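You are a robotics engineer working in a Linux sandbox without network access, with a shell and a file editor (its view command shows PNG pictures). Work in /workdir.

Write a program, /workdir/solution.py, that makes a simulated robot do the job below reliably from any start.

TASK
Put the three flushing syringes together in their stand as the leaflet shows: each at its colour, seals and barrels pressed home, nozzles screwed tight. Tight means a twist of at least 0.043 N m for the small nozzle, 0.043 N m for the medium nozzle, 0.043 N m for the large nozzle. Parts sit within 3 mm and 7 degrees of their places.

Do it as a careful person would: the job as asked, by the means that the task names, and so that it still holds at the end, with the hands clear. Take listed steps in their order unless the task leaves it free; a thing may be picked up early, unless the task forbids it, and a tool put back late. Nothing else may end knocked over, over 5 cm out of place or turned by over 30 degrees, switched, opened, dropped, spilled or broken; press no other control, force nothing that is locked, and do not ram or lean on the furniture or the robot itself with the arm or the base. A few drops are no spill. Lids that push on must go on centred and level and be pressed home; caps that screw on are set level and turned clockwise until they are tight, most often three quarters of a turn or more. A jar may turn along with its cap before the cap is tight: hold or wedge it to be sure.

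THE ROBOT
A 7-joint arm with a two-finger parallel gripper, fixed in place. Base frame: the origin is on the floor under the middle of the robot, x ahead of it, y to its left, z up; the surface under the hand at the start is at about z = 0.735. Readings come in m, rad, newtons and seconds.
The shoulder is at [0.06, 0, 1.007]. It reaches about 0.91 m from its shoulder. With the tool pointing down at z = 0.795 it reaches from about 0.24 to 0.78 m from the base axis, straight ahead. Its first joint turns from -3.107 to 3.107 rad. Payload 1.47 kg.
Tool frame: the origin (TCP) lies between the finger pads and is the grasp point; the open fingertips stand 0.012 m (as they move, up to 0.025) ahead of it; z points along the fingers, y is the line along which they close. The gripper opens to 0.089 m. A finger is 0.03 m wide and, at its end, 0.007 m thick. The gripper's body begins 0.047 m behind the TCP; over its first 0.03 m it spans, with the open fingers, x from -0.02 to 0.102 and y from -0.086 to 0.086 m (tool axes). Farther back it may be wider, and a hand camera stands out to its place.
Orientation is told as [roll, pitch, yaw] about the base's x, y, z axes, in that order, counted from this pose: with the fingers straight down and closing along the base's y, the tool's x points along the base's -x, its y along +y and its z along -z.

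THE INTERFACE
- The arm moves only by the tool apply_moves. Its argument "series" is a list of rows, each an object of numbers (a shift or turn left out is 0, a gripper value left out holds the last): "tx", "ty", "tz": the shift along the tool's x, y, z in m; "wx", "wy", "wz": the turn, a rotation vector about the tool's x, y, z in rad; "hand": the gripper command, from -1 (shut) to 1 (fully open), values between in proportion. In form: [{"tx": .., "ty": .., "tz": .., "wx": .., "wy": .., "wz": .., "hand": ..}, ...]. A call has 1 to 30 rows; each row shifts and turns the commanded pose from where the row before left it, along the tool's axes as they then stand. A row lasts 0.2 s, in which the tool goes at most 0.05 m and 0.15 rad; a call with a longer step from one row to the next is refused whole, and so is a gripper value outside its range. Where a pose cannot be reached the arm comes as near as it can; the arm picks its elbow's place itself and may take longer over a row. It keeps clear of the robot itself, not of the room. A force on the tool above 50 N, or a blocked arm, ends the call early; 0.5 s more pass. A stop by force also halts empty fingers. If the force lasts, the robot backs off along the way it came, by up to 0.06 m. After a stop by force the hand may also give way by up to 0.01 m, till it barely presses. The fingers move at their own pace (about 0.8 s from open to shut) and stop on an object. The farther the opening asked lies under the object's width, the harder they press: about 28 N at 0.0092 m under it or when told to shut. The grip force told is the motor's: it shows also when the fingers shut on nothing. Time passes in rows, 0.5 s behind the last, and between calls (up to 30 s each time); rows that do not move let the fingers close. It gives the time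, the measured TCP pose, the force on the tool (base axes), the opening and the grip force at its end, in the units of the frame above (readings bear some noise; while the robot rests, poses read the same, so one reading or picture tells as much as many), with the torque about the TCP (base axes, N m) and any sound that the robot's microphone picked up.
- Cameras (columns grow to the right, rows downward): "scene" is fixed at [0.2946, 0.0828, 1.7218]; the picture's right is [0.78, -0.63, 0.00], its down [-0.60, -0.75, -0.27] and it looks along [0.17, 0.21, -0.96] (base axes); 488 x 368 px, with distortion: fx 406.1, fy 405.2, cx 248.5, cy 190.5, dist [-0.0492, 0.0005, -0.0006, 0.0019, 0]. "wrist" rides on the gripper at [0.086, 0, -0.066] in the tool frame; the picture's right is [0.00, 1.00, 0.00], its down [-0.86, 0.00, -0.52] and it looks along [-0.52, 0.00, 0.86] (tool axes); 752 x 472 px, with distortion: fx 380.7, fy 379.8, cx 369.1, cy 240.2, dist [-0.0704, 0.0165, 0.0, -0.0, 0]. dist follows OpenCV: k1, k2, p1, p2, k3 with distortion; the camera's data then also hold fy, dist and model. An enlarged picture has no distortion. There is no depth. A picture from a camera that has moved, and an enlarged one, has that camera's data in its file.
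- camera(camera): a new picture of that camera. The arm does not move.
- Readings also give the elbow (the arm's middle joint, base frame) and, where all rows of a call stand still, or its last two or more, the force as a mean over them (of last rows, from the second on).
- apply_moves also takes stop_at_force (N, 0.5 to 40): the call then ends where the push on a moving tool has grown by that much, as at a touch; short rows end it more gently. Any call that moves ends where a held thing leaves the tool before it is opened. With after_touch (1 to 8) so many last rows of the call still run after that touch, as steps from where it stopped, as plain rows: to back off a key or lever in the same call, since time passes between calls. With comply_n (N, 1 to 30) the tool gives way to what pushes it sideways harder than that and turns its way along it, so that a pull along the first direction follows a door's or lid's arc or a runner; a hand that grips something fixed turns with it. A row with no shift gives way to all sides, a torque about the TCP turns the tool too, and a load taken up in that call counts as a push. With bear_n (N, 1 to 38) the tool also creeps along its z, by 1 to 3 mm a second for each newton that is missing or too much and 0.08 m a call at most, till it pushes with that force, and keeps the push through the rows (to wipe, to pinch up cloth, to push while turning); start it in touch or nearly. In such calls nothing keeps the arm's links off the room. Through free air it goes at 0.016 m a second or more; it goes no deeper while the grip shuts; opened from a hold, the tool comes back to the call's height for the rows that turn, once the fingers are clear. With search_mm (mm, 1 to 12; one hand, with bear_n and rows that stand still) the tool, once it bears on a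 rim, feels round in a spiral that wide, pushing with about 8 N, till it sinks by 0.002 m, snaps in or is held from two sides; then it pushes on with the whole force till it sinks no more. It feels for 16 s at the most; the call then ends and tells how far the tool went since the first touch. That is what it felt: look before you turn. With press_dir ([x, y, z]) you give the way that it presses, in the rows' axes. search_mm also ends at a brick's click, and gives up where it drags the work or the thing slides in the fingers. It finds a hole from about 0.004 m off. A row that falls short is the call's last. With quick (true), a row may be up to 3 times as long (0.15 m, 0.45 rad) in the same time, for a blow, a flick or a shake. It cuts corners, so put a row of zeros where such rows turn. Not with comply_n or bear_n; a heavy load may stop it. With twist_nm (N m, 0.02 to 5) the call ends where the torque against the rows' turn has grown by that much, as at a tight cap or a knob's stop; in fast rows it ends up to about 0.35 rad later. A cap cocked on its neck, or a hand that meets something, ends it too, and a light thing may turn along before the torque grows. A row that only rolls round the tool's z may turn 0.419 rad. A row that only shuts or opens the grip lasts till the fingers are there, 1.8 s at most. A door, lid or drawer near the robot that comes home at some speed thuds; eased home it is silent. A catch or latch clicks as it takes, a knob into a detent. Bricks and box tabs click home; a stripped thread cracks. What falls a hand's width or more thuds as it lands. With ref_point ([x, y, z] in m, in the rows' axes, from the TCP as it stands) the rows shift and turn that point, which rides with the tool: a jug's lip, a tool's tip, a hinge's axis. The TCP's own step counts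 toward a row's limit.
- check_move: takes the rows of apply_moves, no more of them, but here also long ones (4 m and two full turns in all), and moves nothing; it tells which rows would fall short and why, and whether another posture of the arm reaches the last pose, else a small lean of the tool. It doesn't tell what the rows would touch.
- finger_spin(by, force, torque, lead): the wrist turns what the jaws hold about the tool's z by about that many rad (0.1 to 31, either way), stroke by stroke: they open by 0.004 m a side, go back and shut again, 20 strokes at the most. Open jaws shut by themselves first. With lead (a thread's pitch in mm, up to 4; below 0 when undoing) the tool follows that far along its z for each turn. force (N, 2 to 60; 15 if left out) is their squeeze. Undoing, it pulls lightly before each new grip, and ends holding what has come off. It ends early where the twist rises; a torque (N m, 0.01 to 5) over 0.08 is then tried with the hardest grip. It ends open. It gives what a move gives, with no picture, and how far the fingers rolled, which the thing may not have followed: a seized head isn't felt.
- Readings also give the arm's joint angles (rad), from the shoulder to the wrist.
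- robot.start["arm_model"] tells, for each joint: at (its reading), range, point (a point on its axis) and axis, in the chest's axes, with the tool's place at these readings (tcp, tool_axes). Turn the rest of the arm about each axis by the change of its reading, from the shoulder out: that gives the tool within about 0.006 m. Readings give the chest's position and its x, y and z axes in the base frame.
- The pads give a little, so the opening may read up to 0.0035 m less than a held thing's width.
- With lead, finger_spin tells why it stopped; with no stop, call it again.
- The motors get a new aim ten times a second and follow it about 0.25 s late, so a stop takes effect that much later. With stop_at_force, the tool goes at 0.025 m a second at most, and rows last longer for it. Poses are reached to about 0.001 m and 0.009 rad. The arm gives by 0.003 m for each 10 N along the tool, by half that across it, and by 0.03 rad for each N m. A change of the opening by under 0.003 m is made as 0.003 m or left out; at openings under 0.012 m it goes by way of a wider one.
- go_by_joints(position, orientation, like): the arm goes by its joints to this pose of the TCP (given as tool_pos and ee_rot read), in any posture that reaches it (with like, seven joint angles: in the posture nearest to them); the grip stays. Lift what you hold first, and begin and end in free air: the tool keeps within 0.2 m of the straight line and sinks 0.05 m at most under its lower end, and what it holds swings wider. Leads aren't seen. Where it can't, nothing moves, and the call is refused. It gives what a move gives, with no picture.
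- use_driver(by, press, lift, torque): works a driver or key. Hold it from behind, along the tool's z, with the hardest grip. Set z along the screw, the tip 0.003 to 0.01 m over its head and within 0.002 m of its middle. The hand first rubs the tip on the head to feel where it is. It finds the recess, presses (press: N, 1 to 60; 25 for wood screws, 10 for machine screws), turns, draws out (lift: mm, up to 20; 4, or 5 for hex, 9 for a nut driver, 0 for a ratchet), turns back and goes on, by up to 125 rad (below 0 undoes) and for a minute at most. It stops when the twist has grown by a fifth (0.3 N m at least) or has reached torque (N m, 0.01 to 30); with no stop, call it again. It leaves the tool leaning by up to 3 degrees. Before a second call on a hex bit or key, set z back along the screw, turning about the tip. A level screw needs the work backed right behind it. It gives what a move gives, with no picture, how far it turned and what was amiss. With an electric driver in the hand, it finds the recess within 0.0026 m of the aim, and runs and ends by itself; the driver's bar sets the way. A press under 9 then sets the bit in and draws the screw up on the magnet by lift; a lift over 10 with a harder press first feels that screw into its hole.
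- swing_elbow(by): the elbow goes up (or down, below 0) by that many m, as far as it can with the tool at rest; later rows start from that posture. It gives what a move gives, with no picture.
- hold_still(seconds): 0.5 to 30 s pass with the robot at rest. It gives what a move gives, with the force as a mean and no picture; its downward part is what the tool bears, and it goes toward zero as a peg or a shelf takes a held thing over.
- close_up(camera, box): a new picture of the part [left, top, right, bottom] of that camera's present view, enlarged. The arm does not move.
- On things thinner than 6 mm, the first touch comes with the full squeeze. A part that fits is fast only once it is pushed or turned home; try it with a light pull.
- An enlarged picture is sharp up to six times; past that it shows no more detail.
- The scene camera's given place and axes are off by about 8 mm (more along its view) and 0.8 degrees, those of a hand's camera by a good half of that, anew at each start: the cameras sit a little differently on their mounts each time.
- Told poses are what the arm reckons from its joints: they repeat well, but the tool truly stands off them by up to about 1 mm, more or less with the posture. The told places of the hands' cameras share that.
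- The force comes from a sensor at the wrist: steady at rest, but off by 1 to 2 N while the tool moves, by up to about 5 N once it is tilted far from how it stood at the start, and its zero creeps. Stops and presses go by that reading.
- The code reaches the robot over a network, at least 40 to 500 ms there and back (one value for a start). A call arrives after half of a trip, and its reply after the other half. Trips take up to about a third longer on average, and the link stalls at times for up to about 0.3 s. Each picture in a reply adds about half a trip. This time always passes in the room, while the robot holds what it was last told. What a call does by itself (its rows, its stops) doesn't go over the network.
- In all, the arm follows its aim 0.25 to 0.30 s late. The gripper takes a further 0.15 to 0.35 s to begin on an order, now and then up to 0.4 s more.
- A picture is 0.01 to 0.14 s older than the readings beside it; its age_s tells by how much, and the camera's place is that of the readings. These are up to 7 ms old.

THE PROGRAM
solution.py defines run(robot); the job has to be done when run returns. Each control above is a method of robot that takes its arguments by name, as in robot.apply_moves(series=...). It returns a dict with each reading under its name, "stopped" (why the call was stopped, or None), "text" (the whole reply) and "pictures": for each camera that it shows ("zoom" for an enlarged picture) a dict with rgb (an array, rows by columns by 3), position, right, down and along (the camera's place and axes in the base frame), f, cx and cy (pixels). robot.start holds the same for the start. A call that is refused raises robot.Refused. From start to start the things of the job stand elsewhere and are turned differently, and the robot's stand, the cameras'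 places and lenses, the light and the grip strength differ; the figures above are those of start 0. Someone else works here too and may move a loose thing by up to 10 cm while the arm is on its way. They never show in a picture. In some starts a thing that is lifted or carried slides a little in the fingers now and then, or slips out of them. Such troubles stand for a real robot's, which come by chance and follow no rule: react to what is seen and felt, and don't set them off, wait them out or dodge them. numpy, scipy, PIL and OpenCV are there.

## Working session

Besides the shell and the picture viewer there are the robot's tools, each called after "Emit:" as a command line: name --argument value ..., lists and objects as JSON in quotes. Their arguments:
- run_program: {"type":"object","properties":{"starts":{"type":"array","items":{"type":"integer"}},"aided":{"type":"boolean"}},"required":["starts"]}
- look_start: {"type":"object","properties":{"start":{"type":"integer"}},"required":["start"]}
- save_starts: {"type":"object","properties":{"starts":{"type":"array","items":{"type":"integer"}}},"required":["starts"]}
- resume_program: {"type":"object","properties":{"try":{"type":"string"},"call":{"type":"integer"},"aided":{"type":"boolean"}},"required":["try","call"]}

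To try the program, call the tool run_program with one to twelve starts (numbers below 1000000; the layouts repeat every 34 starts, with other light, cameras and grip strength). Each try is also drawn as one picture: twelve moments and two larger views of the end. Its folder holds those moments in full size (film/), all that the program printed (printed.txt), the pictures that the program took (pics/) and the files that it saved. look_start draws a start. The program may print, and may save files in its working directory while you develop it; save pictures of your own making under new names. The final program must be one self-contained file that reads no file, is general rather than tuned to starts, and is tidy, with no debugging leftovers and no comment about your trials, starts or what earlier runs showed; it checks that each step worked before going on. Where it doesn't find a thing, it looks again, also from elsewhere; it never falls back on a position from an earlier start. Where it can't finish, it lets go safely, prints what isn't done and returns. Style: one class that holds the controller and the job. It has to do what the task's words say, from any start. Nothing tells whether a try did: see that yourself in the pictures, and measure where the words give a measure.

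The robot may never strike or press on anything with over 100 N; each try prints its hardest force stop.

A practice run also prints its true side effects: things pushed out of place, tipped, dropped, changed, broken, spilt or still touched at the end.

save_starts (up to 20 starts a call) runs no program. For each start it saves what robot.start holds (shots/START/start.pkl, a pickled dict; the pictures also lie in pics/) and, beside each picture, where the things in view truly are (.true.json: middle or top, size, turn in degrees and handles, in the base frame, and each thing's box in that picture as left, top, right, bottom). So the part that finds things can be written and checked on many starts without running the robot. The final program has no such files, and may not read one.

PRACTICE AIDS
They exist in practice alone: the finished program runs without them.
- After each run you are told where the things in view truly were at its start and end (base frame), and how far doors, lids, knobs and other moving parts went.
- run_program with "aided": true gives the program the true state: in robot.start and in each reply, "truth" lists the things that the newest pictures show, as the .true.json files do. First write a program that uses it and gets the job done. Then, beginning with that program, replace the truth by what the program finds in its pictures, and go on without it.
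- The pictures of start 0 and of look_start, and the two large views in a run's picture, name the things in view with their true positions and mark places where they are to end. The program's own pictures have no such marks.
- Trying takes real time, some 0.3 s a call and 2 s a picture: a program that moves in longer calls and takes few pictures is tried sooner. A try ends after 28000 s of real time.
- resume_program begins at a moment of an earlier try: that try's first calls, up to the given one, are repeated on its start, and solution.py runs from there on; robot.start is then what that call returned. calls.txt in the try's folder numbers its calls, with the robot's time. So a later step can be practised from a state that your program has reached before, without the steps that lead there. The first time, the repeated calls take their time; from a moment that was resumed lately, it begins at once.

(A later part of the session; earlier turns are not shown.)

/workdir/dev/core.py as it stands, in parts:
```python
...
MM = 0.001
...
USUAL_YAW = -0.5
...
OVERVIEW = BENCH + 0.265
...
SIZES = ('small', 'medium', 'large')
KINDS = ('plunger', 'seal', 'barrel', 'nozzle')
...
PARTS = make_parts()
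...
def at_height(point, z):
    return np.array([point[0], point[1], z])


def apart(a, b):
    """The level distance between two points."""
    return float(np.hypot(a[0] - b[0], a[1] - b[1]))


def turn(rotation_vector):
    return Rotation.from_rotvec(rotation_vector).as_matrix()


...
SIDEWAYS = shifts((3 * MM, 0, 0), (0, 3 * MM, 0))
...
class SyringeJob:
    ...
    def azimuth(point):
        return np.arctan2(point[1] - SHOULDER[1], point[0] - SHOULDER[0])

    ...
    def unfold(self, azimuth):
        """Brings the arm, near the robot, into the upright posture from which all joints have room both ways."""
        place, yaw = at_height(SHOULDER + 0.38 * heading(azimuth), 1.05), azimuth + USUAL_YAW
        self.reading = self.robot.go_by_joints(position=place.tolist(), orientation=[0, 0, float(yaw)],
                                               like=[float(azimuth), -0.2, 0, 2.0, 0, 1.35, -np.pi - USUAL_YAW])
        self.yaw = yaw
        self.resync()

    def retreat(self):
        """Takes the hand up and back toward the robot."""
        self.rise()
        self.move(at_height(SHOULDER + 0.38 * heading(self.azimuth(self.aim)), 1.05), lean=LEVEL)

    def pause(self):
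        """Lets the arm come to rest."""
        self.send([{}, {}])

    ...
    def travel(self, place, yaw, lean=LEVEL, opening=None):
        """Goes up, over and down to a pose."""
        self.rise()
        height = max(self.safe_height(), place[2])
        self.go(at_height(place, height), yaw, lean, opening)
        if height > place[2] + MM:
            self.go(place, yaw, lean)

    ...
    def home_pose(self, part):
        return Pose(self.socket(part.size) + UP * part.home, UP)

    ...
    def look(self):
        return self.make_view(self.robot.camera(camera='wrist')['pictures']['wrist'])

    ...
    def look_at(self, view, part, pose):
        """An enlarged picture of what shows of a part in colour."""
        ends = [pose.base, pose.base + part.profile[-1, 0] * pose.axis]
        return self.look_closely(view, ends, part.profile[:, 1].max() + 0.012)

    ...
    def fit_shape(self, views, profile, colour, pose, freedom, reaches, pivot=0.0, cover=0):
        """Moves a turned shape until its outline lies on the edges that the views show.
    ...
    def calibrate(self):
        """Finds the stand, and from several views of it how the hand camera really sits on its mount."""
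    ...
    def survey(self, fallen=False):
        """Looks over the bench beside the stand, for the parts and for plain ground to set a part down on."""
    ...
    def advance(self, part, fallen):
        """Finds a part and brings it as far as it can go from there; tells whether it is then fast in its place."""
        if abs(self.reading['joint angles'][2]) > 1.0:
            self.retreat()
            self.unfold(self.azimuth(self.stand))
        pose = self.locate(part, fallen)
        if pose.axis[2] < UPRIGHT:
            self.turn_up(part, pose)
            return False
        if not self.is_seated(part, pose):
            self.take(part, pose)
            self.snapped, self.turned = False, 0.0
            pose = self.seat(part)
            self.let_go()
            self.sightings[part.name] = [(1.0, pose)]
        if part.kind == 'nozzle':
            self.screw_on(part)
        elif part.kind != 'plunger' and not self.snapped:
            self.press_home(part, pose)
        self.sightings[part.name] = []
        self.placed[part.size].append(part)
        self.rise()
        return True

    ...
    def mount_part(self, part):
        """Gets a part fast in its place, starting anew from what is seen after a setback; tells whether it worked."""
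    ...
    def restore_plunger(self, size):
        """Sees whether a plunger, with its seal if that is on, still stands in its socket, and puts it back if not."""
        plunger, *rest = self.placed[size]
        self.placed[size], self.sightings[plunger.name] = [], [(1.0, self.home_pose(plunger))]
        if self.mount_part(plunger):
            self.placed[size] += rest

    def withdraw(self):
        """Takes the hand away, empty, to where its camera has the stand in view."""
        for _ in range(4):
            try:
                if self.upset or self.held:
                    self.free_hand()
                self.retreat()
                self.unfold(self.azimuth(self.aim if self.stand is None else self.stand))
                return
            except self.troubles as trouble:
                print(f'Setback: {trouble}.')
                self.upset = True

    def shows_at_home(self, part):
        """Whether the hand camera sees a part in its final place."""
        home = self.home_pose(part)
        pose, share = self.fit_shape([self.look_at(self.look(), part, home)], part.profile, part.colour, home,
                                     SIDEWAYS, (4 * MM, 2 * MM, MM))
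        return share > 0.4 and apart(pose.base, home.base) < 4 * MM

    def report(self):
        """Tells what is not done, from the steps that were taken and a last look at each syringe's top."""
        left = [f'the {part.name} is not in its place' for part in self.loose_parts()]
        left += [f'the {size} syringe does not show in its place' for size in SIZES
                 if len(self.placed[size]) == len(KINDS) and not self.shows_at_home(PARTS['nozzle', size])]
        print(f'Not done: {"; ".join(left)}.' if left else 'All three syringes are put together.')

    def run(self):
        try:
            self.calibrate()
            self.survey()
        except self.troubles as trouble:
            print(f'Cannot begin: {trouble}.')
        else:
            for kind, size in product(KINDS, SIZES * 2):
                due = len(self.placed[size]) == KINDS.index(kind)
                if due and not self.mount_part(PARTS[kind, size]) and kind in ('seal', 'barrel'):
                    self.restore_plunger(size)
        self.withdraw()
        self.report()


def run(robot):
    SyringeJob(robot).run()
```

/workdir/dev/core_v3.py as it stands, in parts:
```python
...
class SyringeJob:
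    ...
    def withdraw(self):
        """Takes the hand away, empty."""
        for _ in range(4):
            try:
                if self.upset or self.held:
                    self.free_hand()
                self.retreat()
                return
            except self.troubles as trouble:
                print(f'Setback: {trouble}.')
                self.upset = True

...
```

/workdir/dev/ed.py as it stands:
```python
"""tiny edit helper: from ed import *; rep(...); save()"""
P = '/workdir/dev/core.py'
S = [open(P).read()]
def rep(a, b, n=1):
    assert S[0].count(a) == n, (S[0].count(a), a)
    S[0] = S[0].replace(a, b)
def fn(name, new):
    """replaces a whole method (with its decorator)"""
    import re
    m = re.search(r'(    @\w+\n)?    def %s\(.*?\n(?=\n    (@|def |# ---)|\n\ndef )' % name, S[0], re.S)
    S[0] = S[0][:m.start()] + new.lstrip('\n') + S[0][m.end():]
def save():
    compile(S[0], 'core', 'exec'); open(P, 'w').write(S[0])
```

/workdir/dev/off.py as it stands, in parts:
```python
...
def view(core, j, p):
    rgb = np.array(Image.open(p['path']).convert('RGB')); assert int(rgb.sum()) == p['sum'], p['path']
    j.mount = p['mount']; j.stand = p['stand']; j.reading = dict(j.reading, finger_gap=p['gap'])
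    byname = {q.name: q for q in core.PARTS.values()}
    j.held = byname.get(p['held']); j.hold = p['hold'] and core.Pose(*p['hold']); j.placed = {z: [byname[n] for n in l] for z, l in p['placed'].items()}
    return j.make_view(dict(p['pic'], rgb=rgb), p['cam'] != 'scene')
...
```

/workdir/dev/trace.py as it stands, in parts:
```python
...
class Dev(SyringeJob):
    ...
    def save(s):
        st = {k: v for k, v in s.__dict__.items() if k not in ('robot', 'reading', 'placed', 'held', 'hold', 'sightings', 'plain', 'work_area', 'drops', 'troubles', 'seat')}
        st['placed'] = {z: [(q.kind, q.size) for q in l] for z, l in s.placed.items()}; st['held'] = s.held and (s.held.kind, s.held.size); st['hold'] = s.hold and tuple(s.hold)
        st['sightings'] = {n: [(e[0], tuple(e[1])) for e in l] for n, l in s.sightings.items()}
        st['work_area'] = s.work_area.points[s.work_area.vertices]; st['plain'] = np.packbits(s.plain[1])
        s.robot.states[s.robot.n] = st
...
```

View /workdir/dev/last035.png

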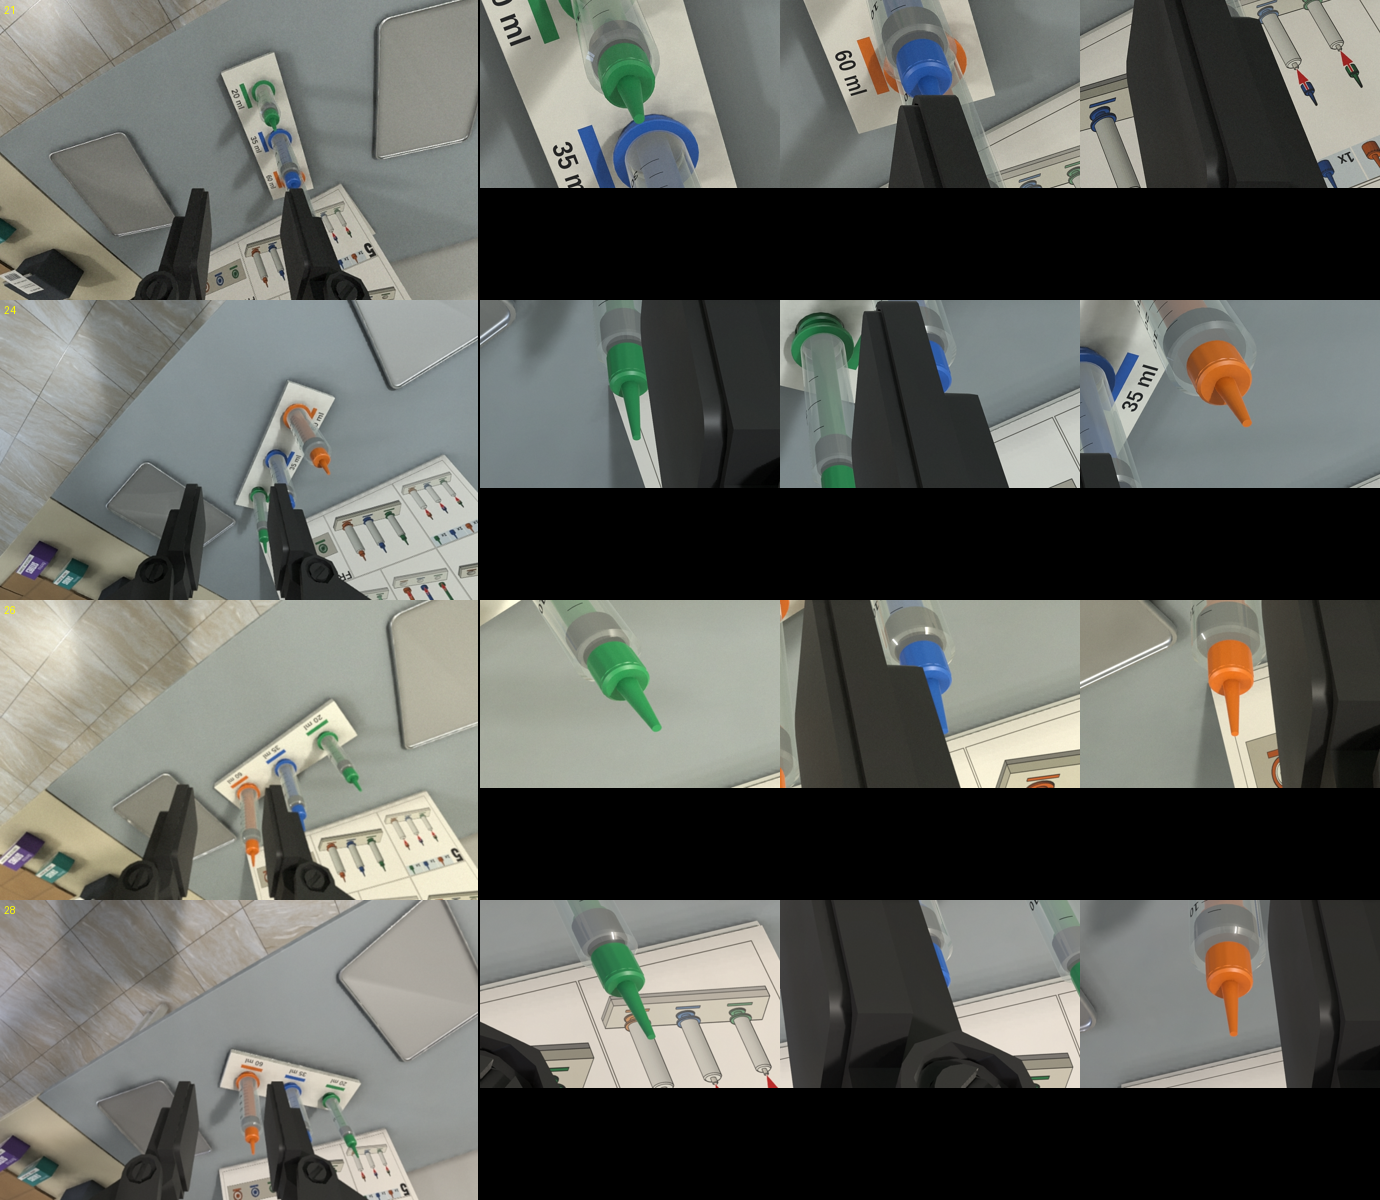

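```bash
cd /workdir/dev; python3 - <<'E'
from ed import *
rep('''        """Takes the hand away, empty, to where its camera has the stand in view."""''',
    '''        """Takes the hand away, empty."""''')
rep('''                self.retreat()
                self.unfold(self.azimuth(self.aim if self.stand is None else self.stand))
                return
''','''                self.retreat()
                self.unfold(self.azimuth(self.aim if self.stand is None else self.stand))
                self.upset = False
                return
''')
fn('shows_at_home','''
    def shows_at_home(self, part):
        """Whether the hand camera, from one side or another, sees a part in its final place."""
        home = self.home_pose(part)
        for yaw in self.azimuth(home.base) + USUAL_YAW - np.array([0, 1.7]):
            self.travel(at_height(home.base, OVERVIEW), yaw)
            self.pause()
            pose, share = self.fit_shape([self.look_at(self.look(), part, home)], part.profile, part.colour, home,
                                         SIDEWAYS, (4 * MM, 2 * MM, MM))
            if share > 0.4 and apart(pose.base, home.base) < 3 * MM:
                return True
        return False

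    def review(self):
        """The sizes of the finished syringes whose tops show in their places."""
        if self.upset:
            self.withdraw()
        return [size for size, parts in self.placed.items()
                if len(parts) == len(KINDS) and self.shows_at_home(parts[-1])]
''')
fn('report','''
    def report(self, seen):
        """Tells what is not done, from the steps that were taken and the syringes that were seen in their places."""
        left = []
        for size, parts in self.placed.items():
            left += [f'the {size} {kind} is not in its place' for kind in KINDS[len(parts):]]
            if len(parts) == len(KINDS) and size not in seen:
                left.append(f'the {size} syringe was not seen in its place')
        print(f'Not done: {"; ".join(left)}.' if left else 'All three syringes are put together.')
''')
rep('''    def withdraw(self):
''','''    def assemble(self):
        """Takes the leaflet's steps in their order; within a step, a part that failed gets a second turn."""
        for kind, size in product(KINDS, SIZES * 2):
            due = len(self.placed[size]) == KINDS.index(kind)
            if due and not self.mount_part(PARTS[kind, size]) and kind in ('seal', 'barrel'):
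                self.restore_plunger(size)

    def withdraw(self):
''')
i=S[0].index('    def run(self):'); j=S[0].index('\n\ndef run(robot)')
S[0]=S[0][:i]+'''    def run(self):
        seen = []
        try:
            self.calibrate()
            self.survey()
            self.assemble()
            seen = self.review()
        except self.troubles as trouble:
            print(f'Setback: {trouble}.')
            self.upset = True
        self.withdraw()
        self.report(seen)
'''+S[0][j:]
save()
E
awk 'length>120' core.py; sed -n '/def restore_plunger/,$p' core.py; cat trace.py; ls ../runs | grep -E '^03[35]'
```

```text
    def restore_plunger(self, size):
        """Sees whether a plunger, with its seal if that is on, still stands in its socket, and puts it back if not."""
        plunger, *rest = self.placed[size]
        self.placed[size], self.sightings[plunger.name] = [], [(1.0, self.home_pose(plunger))]
        if self.mount_part(plunger):
            self.placed[size] += rest

    def assemble(self):
        """Takes the leaflet's steps in their order; within a step, a part that failed gets a second turn."""
        for kind, size in product(KINDS, SIZES * 2):
            due = len(self.placed[size]) == KINDS.index(kind)
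            if due and not self.mount_part(PARTS[kind, size]) and kind in ('seal', 'barrel'):
                self.restore_plunger(size)

    def withdraw(self):
        """Takes the hand away, empty."""
        for _ in range(4):
            try:
                if self.upset or self.held:
                    self.free_hand()
                self.retreat()
                self.unfold(self.azimuth(self.aim if self.stand is None else self.stand))
                self.upset = False
                return
            except self.troubles as trouble:
                print(f'Setback: {trouble}.')
                self.upset = True

    def shows_at_home(self, part):
        """Whether the hand camera, from one side or another, sees a part in its final place."""
        home = self.home_pose(part)
        for yaw in self.azimuth(home.base) + USUAL_YAW - np.array([0, 1.7]):
            self.travel(at_height(home.base, OVERVIEW), yaw)
            self.pause()
            pose, share = self.fit_shape([self.look_at(self.look(), part, home)], part.profile, part.colour, home,
                                         SIDEWAYS, (4 * MM, 2 * MM, MM))
            if share > 0.4 and apart(pose.base, home.base) < 3 * MM:
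                return True
        return False

    def review(self):
        """The sizes of the finished syringes whose tops show in their places."""
        if self.upset:
            self.withdraw()
        return [size for size, parts in self.placed.items()
                if len(parts) == len(KINDS) and self.shows_at_home(parts[-1])]

    def report(self, seen):
        """Tells what is not done, from the steps that were taken and the syringes that were seen in their places."""
        left = []
        for size, parts in self.placed.items():
            left += [f'the {size} {kind} is not in its place' for kind in KINDS[len(parts):]]
            if len(parts) == len(KINDS) and size not in seen:
                left.append(f'the {size} syringe was not seen in its place')
        print(f'Not done: {"; ".join(left)}.' if left else 'All three syringes are put together.')

    def run(self):
        seen = []
        try:
            self.calibrate()
            self.survey()
            self.assemble()
            seen = self.review()
        except self.troubles as trouble:
            print(f'Setback: {trouble}.')
            self.upset = True
        self.withdraw()
        self.report(seen)


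def run(robot):
    SyringeJob(robot).run()


# ---------------------------------------------------------------------- development tracing (not part of the program)
import pickle, traceback, time
np.set_printoptions(precision=2, suppress=True, linewidth=220)
LOG = open('trace.txt', 'w', buffering=1)
def log(*a): print(*a, file=LOG)
class Spy:
    def __init__(s, robot): s.r = robot; s.start = robot.start; s.Refused = robot.Refused; s.n = 0; s.truth = {}; s.fresh = set(); s.pics = []; s.clock = 0; s.tag = ''; s.states = {}; s.inject = None; s.note(robot.start)
    def note(s, r):
        s.clock = r.get('clock', s.clock)
        if r.get('pictures'):
            s.fresh = set()
            for t in r.get('truth', []): s.truth[t['name']] = t; s.fresh.add(t['name'])
    def __getattr__(s, name):
        f = getattr(s.r, name)
        def call(**k):
            if name == 'apply_moves' and s.inject is not None and s.job.held and s.tag.startswith('seat'):
                rows = k['series']
                if s.inject < len(rows):
                    rows = [dict(q) for q in rows[:s.inject + 4]]; rows[s.inject]['hand'] = 0.2; s.inject = None
                    r = f(series=rows); h = r.get('heard'); r = f(series=[{'hand': -1}]); s.n += 2; s.note(r); log('INJECTED drop', h, r.get('heard'))
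                    return dict(r, stopped='injected')
                s.inject -= len(rows)
            r = f(**k); s.n += 1; s.note(r)
            if name == 'apply_moves':
                o = {a: b for a, b in k.items() if a != 'series'}
                if o or r['stopped'] or r.get('heard') or abs(r['ft_force'][2]) > 3:
                    log('      #%d t%.0f' % (s.n, s.clock), o or '', len(k['series']), np.array(r['tool_pos']) * 1000, r['ee_rot'], 'F', r['ft_force'], 'Tz', r['ft_torque'][2], 'gap', r['finger_gap'], r.get('heard') or '', (r['stopped'] or '')[:75])
            for cam, p in (r.get('pictures') or {}).items():
                j = s.job
                s.pics.append(dict(n=s.n, tag=s.tag, cam=cam, pic={a: b for a, b in p.items() if a != 'rgb'}, sum=int(p['rgb'].sum()), gap=j.gap, mount=j.mount.copy(), stand=None if j.stand is None else np.array(j.stand), held=j.held and j.held.name, hold=j.hold and tuple(j.hold), placed={z: [q.name for q in l] for z, l in j.placed.items()}, truth=r.get('truth'), clock=s.clock))
            return r
        return call
def tr(s, name):
    t = s.robot.truth.get(name)
    return t and (np.array(t['centre']) * 1000, t['tilt'], t['yaw'], '' if name in s.robot.fresh else 'STALE')
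def mid(part, pose): return (pose.base + pose.axis * part.height / 2) * 1000
def desc(part, pose): return None if pose is None else (mid(part, pose), round(float(np.degrees(np.arccos(np.clip(pose.axis[2], -1, 1))))))
class Dev(SyringeJob):
    drops = {}
    def stage(s, tag): s.robot.tag = tag; log('== #%d t%.0f' % (s.robot.n, s.robot.clock), tag, np.array(s.reading['joint angles']))
    def save(s):
        st = {k: v for k, v in s.__dict__.items() if k not in ('robot', 'reading', 'placed', 'held', 'hold', 'sightings', 'plain', 'work_area', 'drops', 'troubles', 'seat')}
        st['placed'] = {z: [(q.kind, q.size) for q in l] for z, l in s.placed.items()}; st['held'] = s.held and (s.held.kind, s.held.size); st['hold'] = s.hold and tuple(s.hold)
        st['sightings'] = {n: [(e[0], tuple(e[1])) for e in l] for n, l in s.sightings.items()}
        st['work_area'] = s.work_area.points[s.work_area.vertices]; st['plain'] = np.packbits(s.plain[1])
        s.robot.states[s.robot.n] = st
    def calibrate(s):
        if RESUME: return
        s.stage('calibrate'); super().calibrate(); log('mount', s.mount * 1000, 'stand', s.stand[:2] * 1000, np.degrees(s.stand[2]), tr(s, 'syringe stand'), 'bias', s.bias * 1000)
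    def fit_mount(s, v, st):
        r = super().fit_mount(v, st); log('shares', np.array(r[2])); return r
    def survey(s, fallen=False):
        if RESUME and not fallen: return
        s.stage('survey'); super().survey(fallen)
        for p in s.loose_parts():
            t = tr(s, p.name); e = s.sightings[p.name]
            if len(e) != 1 or not t or np.linalg.norm(mid(p, e[0][1]) - t[0]) > 5 or t[1] > 3: log('  ', p.name, [(round(float(a), 2), desc(p, b)) for a, b in e], t)
    def locate(s, part, fallen):
        s.save(); s.stage('locate ' + part.name + ' (fallen)' * fallen); r = super().locate(part, fallen)
        log('  located', desc(part, r), 'dz %.1f' % (1000 * (r.base[2] - TRAY)), tr(s, part.name)); s.robot.tag = 'take ' + part.name; return r
    def inspect(s, part, pose, offset):
        tag = s.robot.tag; s.robot.tag = 'lying ' + part.name; r = super().inspect(part, pose, offset); s.robot.tag = tag; log('  inspected', desc(part, pose), '->', desc(part, r), tr(s, part.name)); return r
    def measure(s, part, pose, trusted):
        r = super().measure(part, pose, trusted)
        if r is None: log('  MISSED at', desc(part, pose), tr(s, part.name))
        return r
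    def grip(s, part, pose, width, place):
        super().grip(part, pose, width, place); log('  hold', s.hold.base * 1000, s.hold.axis, 'gap', s.gap, 'rel yaw %.2f' % (s.yaw - s.azimuth(place)), 'lean %.0f' % np.degrees(np.linalg.norm(s.lean)), np.array(s.reading['joint angles']) if np.linalg.norm(s.lean) > 0.4 else '')
    def turn_up(s, part, pose):
        s.stage('turn ' + part.name); super().turn_up(part, pose)
    def plan_set_down(s, tilt):
        t0 = time.process_time(); r = super().plan_set_down(tilt); log('  set down tilt %.0f at' % np.degrees(tilt), r[0] * 1000, 'rel yaw %.2f' % (r[1] - s.azimuth(r[0])), 'cpu %.1f' % (time.process_time() - t0)); return r
    def set_down(s, tilt):
        part = s.held; super().set_down(tilt); s.look(); log('  was set down', tr(s, part.name))
    def check_hold(s, view):
        part, before, h0 = s.held, s.held_pose(view), s.hold; super().check_hold(view); t = tr(s, part.name)
        log('  in hand', 'SLID %s tilt %.1f' % ((s.hold.base - h0.base) * 1000, np.degrees(np.arcsin(s.hold.axis[0]) - np.arcsin(h0.axis[0]))) if s.hold is not h0 else '', 'gap', s.gap, 'truth-belief', t and ((t[0] - mid(part, before)) @ view.tool_axes, t[1], t[3]))
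    def find_target(s, view, part):
        r = super().find_target(view, part); log('  target', None if r is None else (r * 1000, (r - s.socket(part.size)) * 1000), tr(s, part.size + ' plunger')); return r
    def track_stand(s, view):
        old = s.stand; r = super().track_stand(view)
        if not r: log('  STAND MOVED', old[:2] * 1000, '->', s.stand[:2] * 1000, np.degrees(s.stand[2]).round(1), tr(s, 'syringe stand'))
        return r
    def make_room(s, part, pose, cost):
        r = super().make_room(part, pose, cost); log('  MAKE ROOM', r, round(cost, 1)); return r
    def seat(s, part):
        if s.drops.get(part.name): s.robot.inject = s.drops[part.name].pop(0)
        s.stage('seat ' + part.name); r = super().seat(part); s.robot.inject = None; log('  seated', (r.base[2] - SOCKET_FLOOR - part.seat) * 1000, tr(s, part.name)); return r
    def wiggle(s):
        log("  WIGGLE"); super().wiggle()
    def press_home(s, part, pose):
        s.stage('press ' + part.name); super().press_home(part, pose)
    def screw_on(s, part):
        s.stage('screw ' + part.name); super().screw_on(part); s.look(); log('  screwed', [tr(s, part.size + ' ' + k) for k in KINDS])
    def advance(s, part, fallen):
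        try: return super().advance(part, fallen)
        except Setback as e:
            log('SETBACK', e, s.robot.n, s.reading['text'].replace(chr(10), ' ')[:140], s.reading.get('heard'), s.reading['stopped']); raise
    def shows_at_home(s, part):
        home = s.home_pose(part); pose, share = s.fit_shape([s.look_at(s.look(), part, home)], part.profile, part.colour, home, SIDEWAYS, (4 * MM, 2 * MM, MM))
        log('  FINAL', part.name, round(share, 2), (pose.base - home.base) * 1000, [tr(s, part.size + ' ' + k) for k in KINDS]); return super().shows_at_home(part)
    def free_hand(s):
        s.stage('free hand')
        try: super().free_hand()
        except Setback as e: log('SETBACK while freeing', e); raise
    def mount_part(s, part):
        if len(s.placed[part.size]) == KINDS.index(part.kind): return super().mount_part(part)
        return True
RESUME = None
def load(s):
    n, st = RESUME; st = dict(st); s.robot.n = n
    st['placed'] = {z: [PARTS[k] for k in l] for z, l in st['placed'].items()}; st['held'] = st['held'] and PARTS[st['held']]; st['hold'] = st['hold'] and Pose(*st['hold'])
    st['sightings'] = {k: [(e[0], Pose(*e[1])) for e in l] for k, l in st['sightings'].items()}
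    grid = np.mgrid[-0.3:0.9:4 * MM, -0.5:0.9:4 * MM].reshape(2, -1).T
    st['work_area'] = ConvexHull(st['work_area']); st['plain'] = grid, np.unpackbits(st['plain'])[:len(grid)] > 0
    s.__dict__.update(st)
def main(s): s.run()
def run(robot):
    spy = Spy(robot); s = Dev(spy); spy.job = s; t0 = time.process_time()
    if RESUME: load(s)
    try: main(s)
    except Exception:
        log(traceback.format_exc()); print(traceback.format_exc()[-300:])
    log('END t', spy.clock, 'cpu', time.process_time() - t0)
    pickle.dump(dict(pics=spy.pics, states=spy.states), open('log.pkl', 'wb'))
033_start102
033_start103
033_start104
033_start71
033_start80
033_start81
033_start82
033_start83
033_start84
033_start85
033_start86
033_start87
035_start20
035_start21
035_start22
035_start23
035_start24
035_start25
035_start26
035_start27
035_start28
035_start29
035_start30
035_start31
```

```bash
cd /workdir; cp dev/core.py solution.py; cp dev/core.py dev/core_v5.py; python3 -c "import solution; print('ok')"; rm -rf __pycache__
```

```text
ok
```

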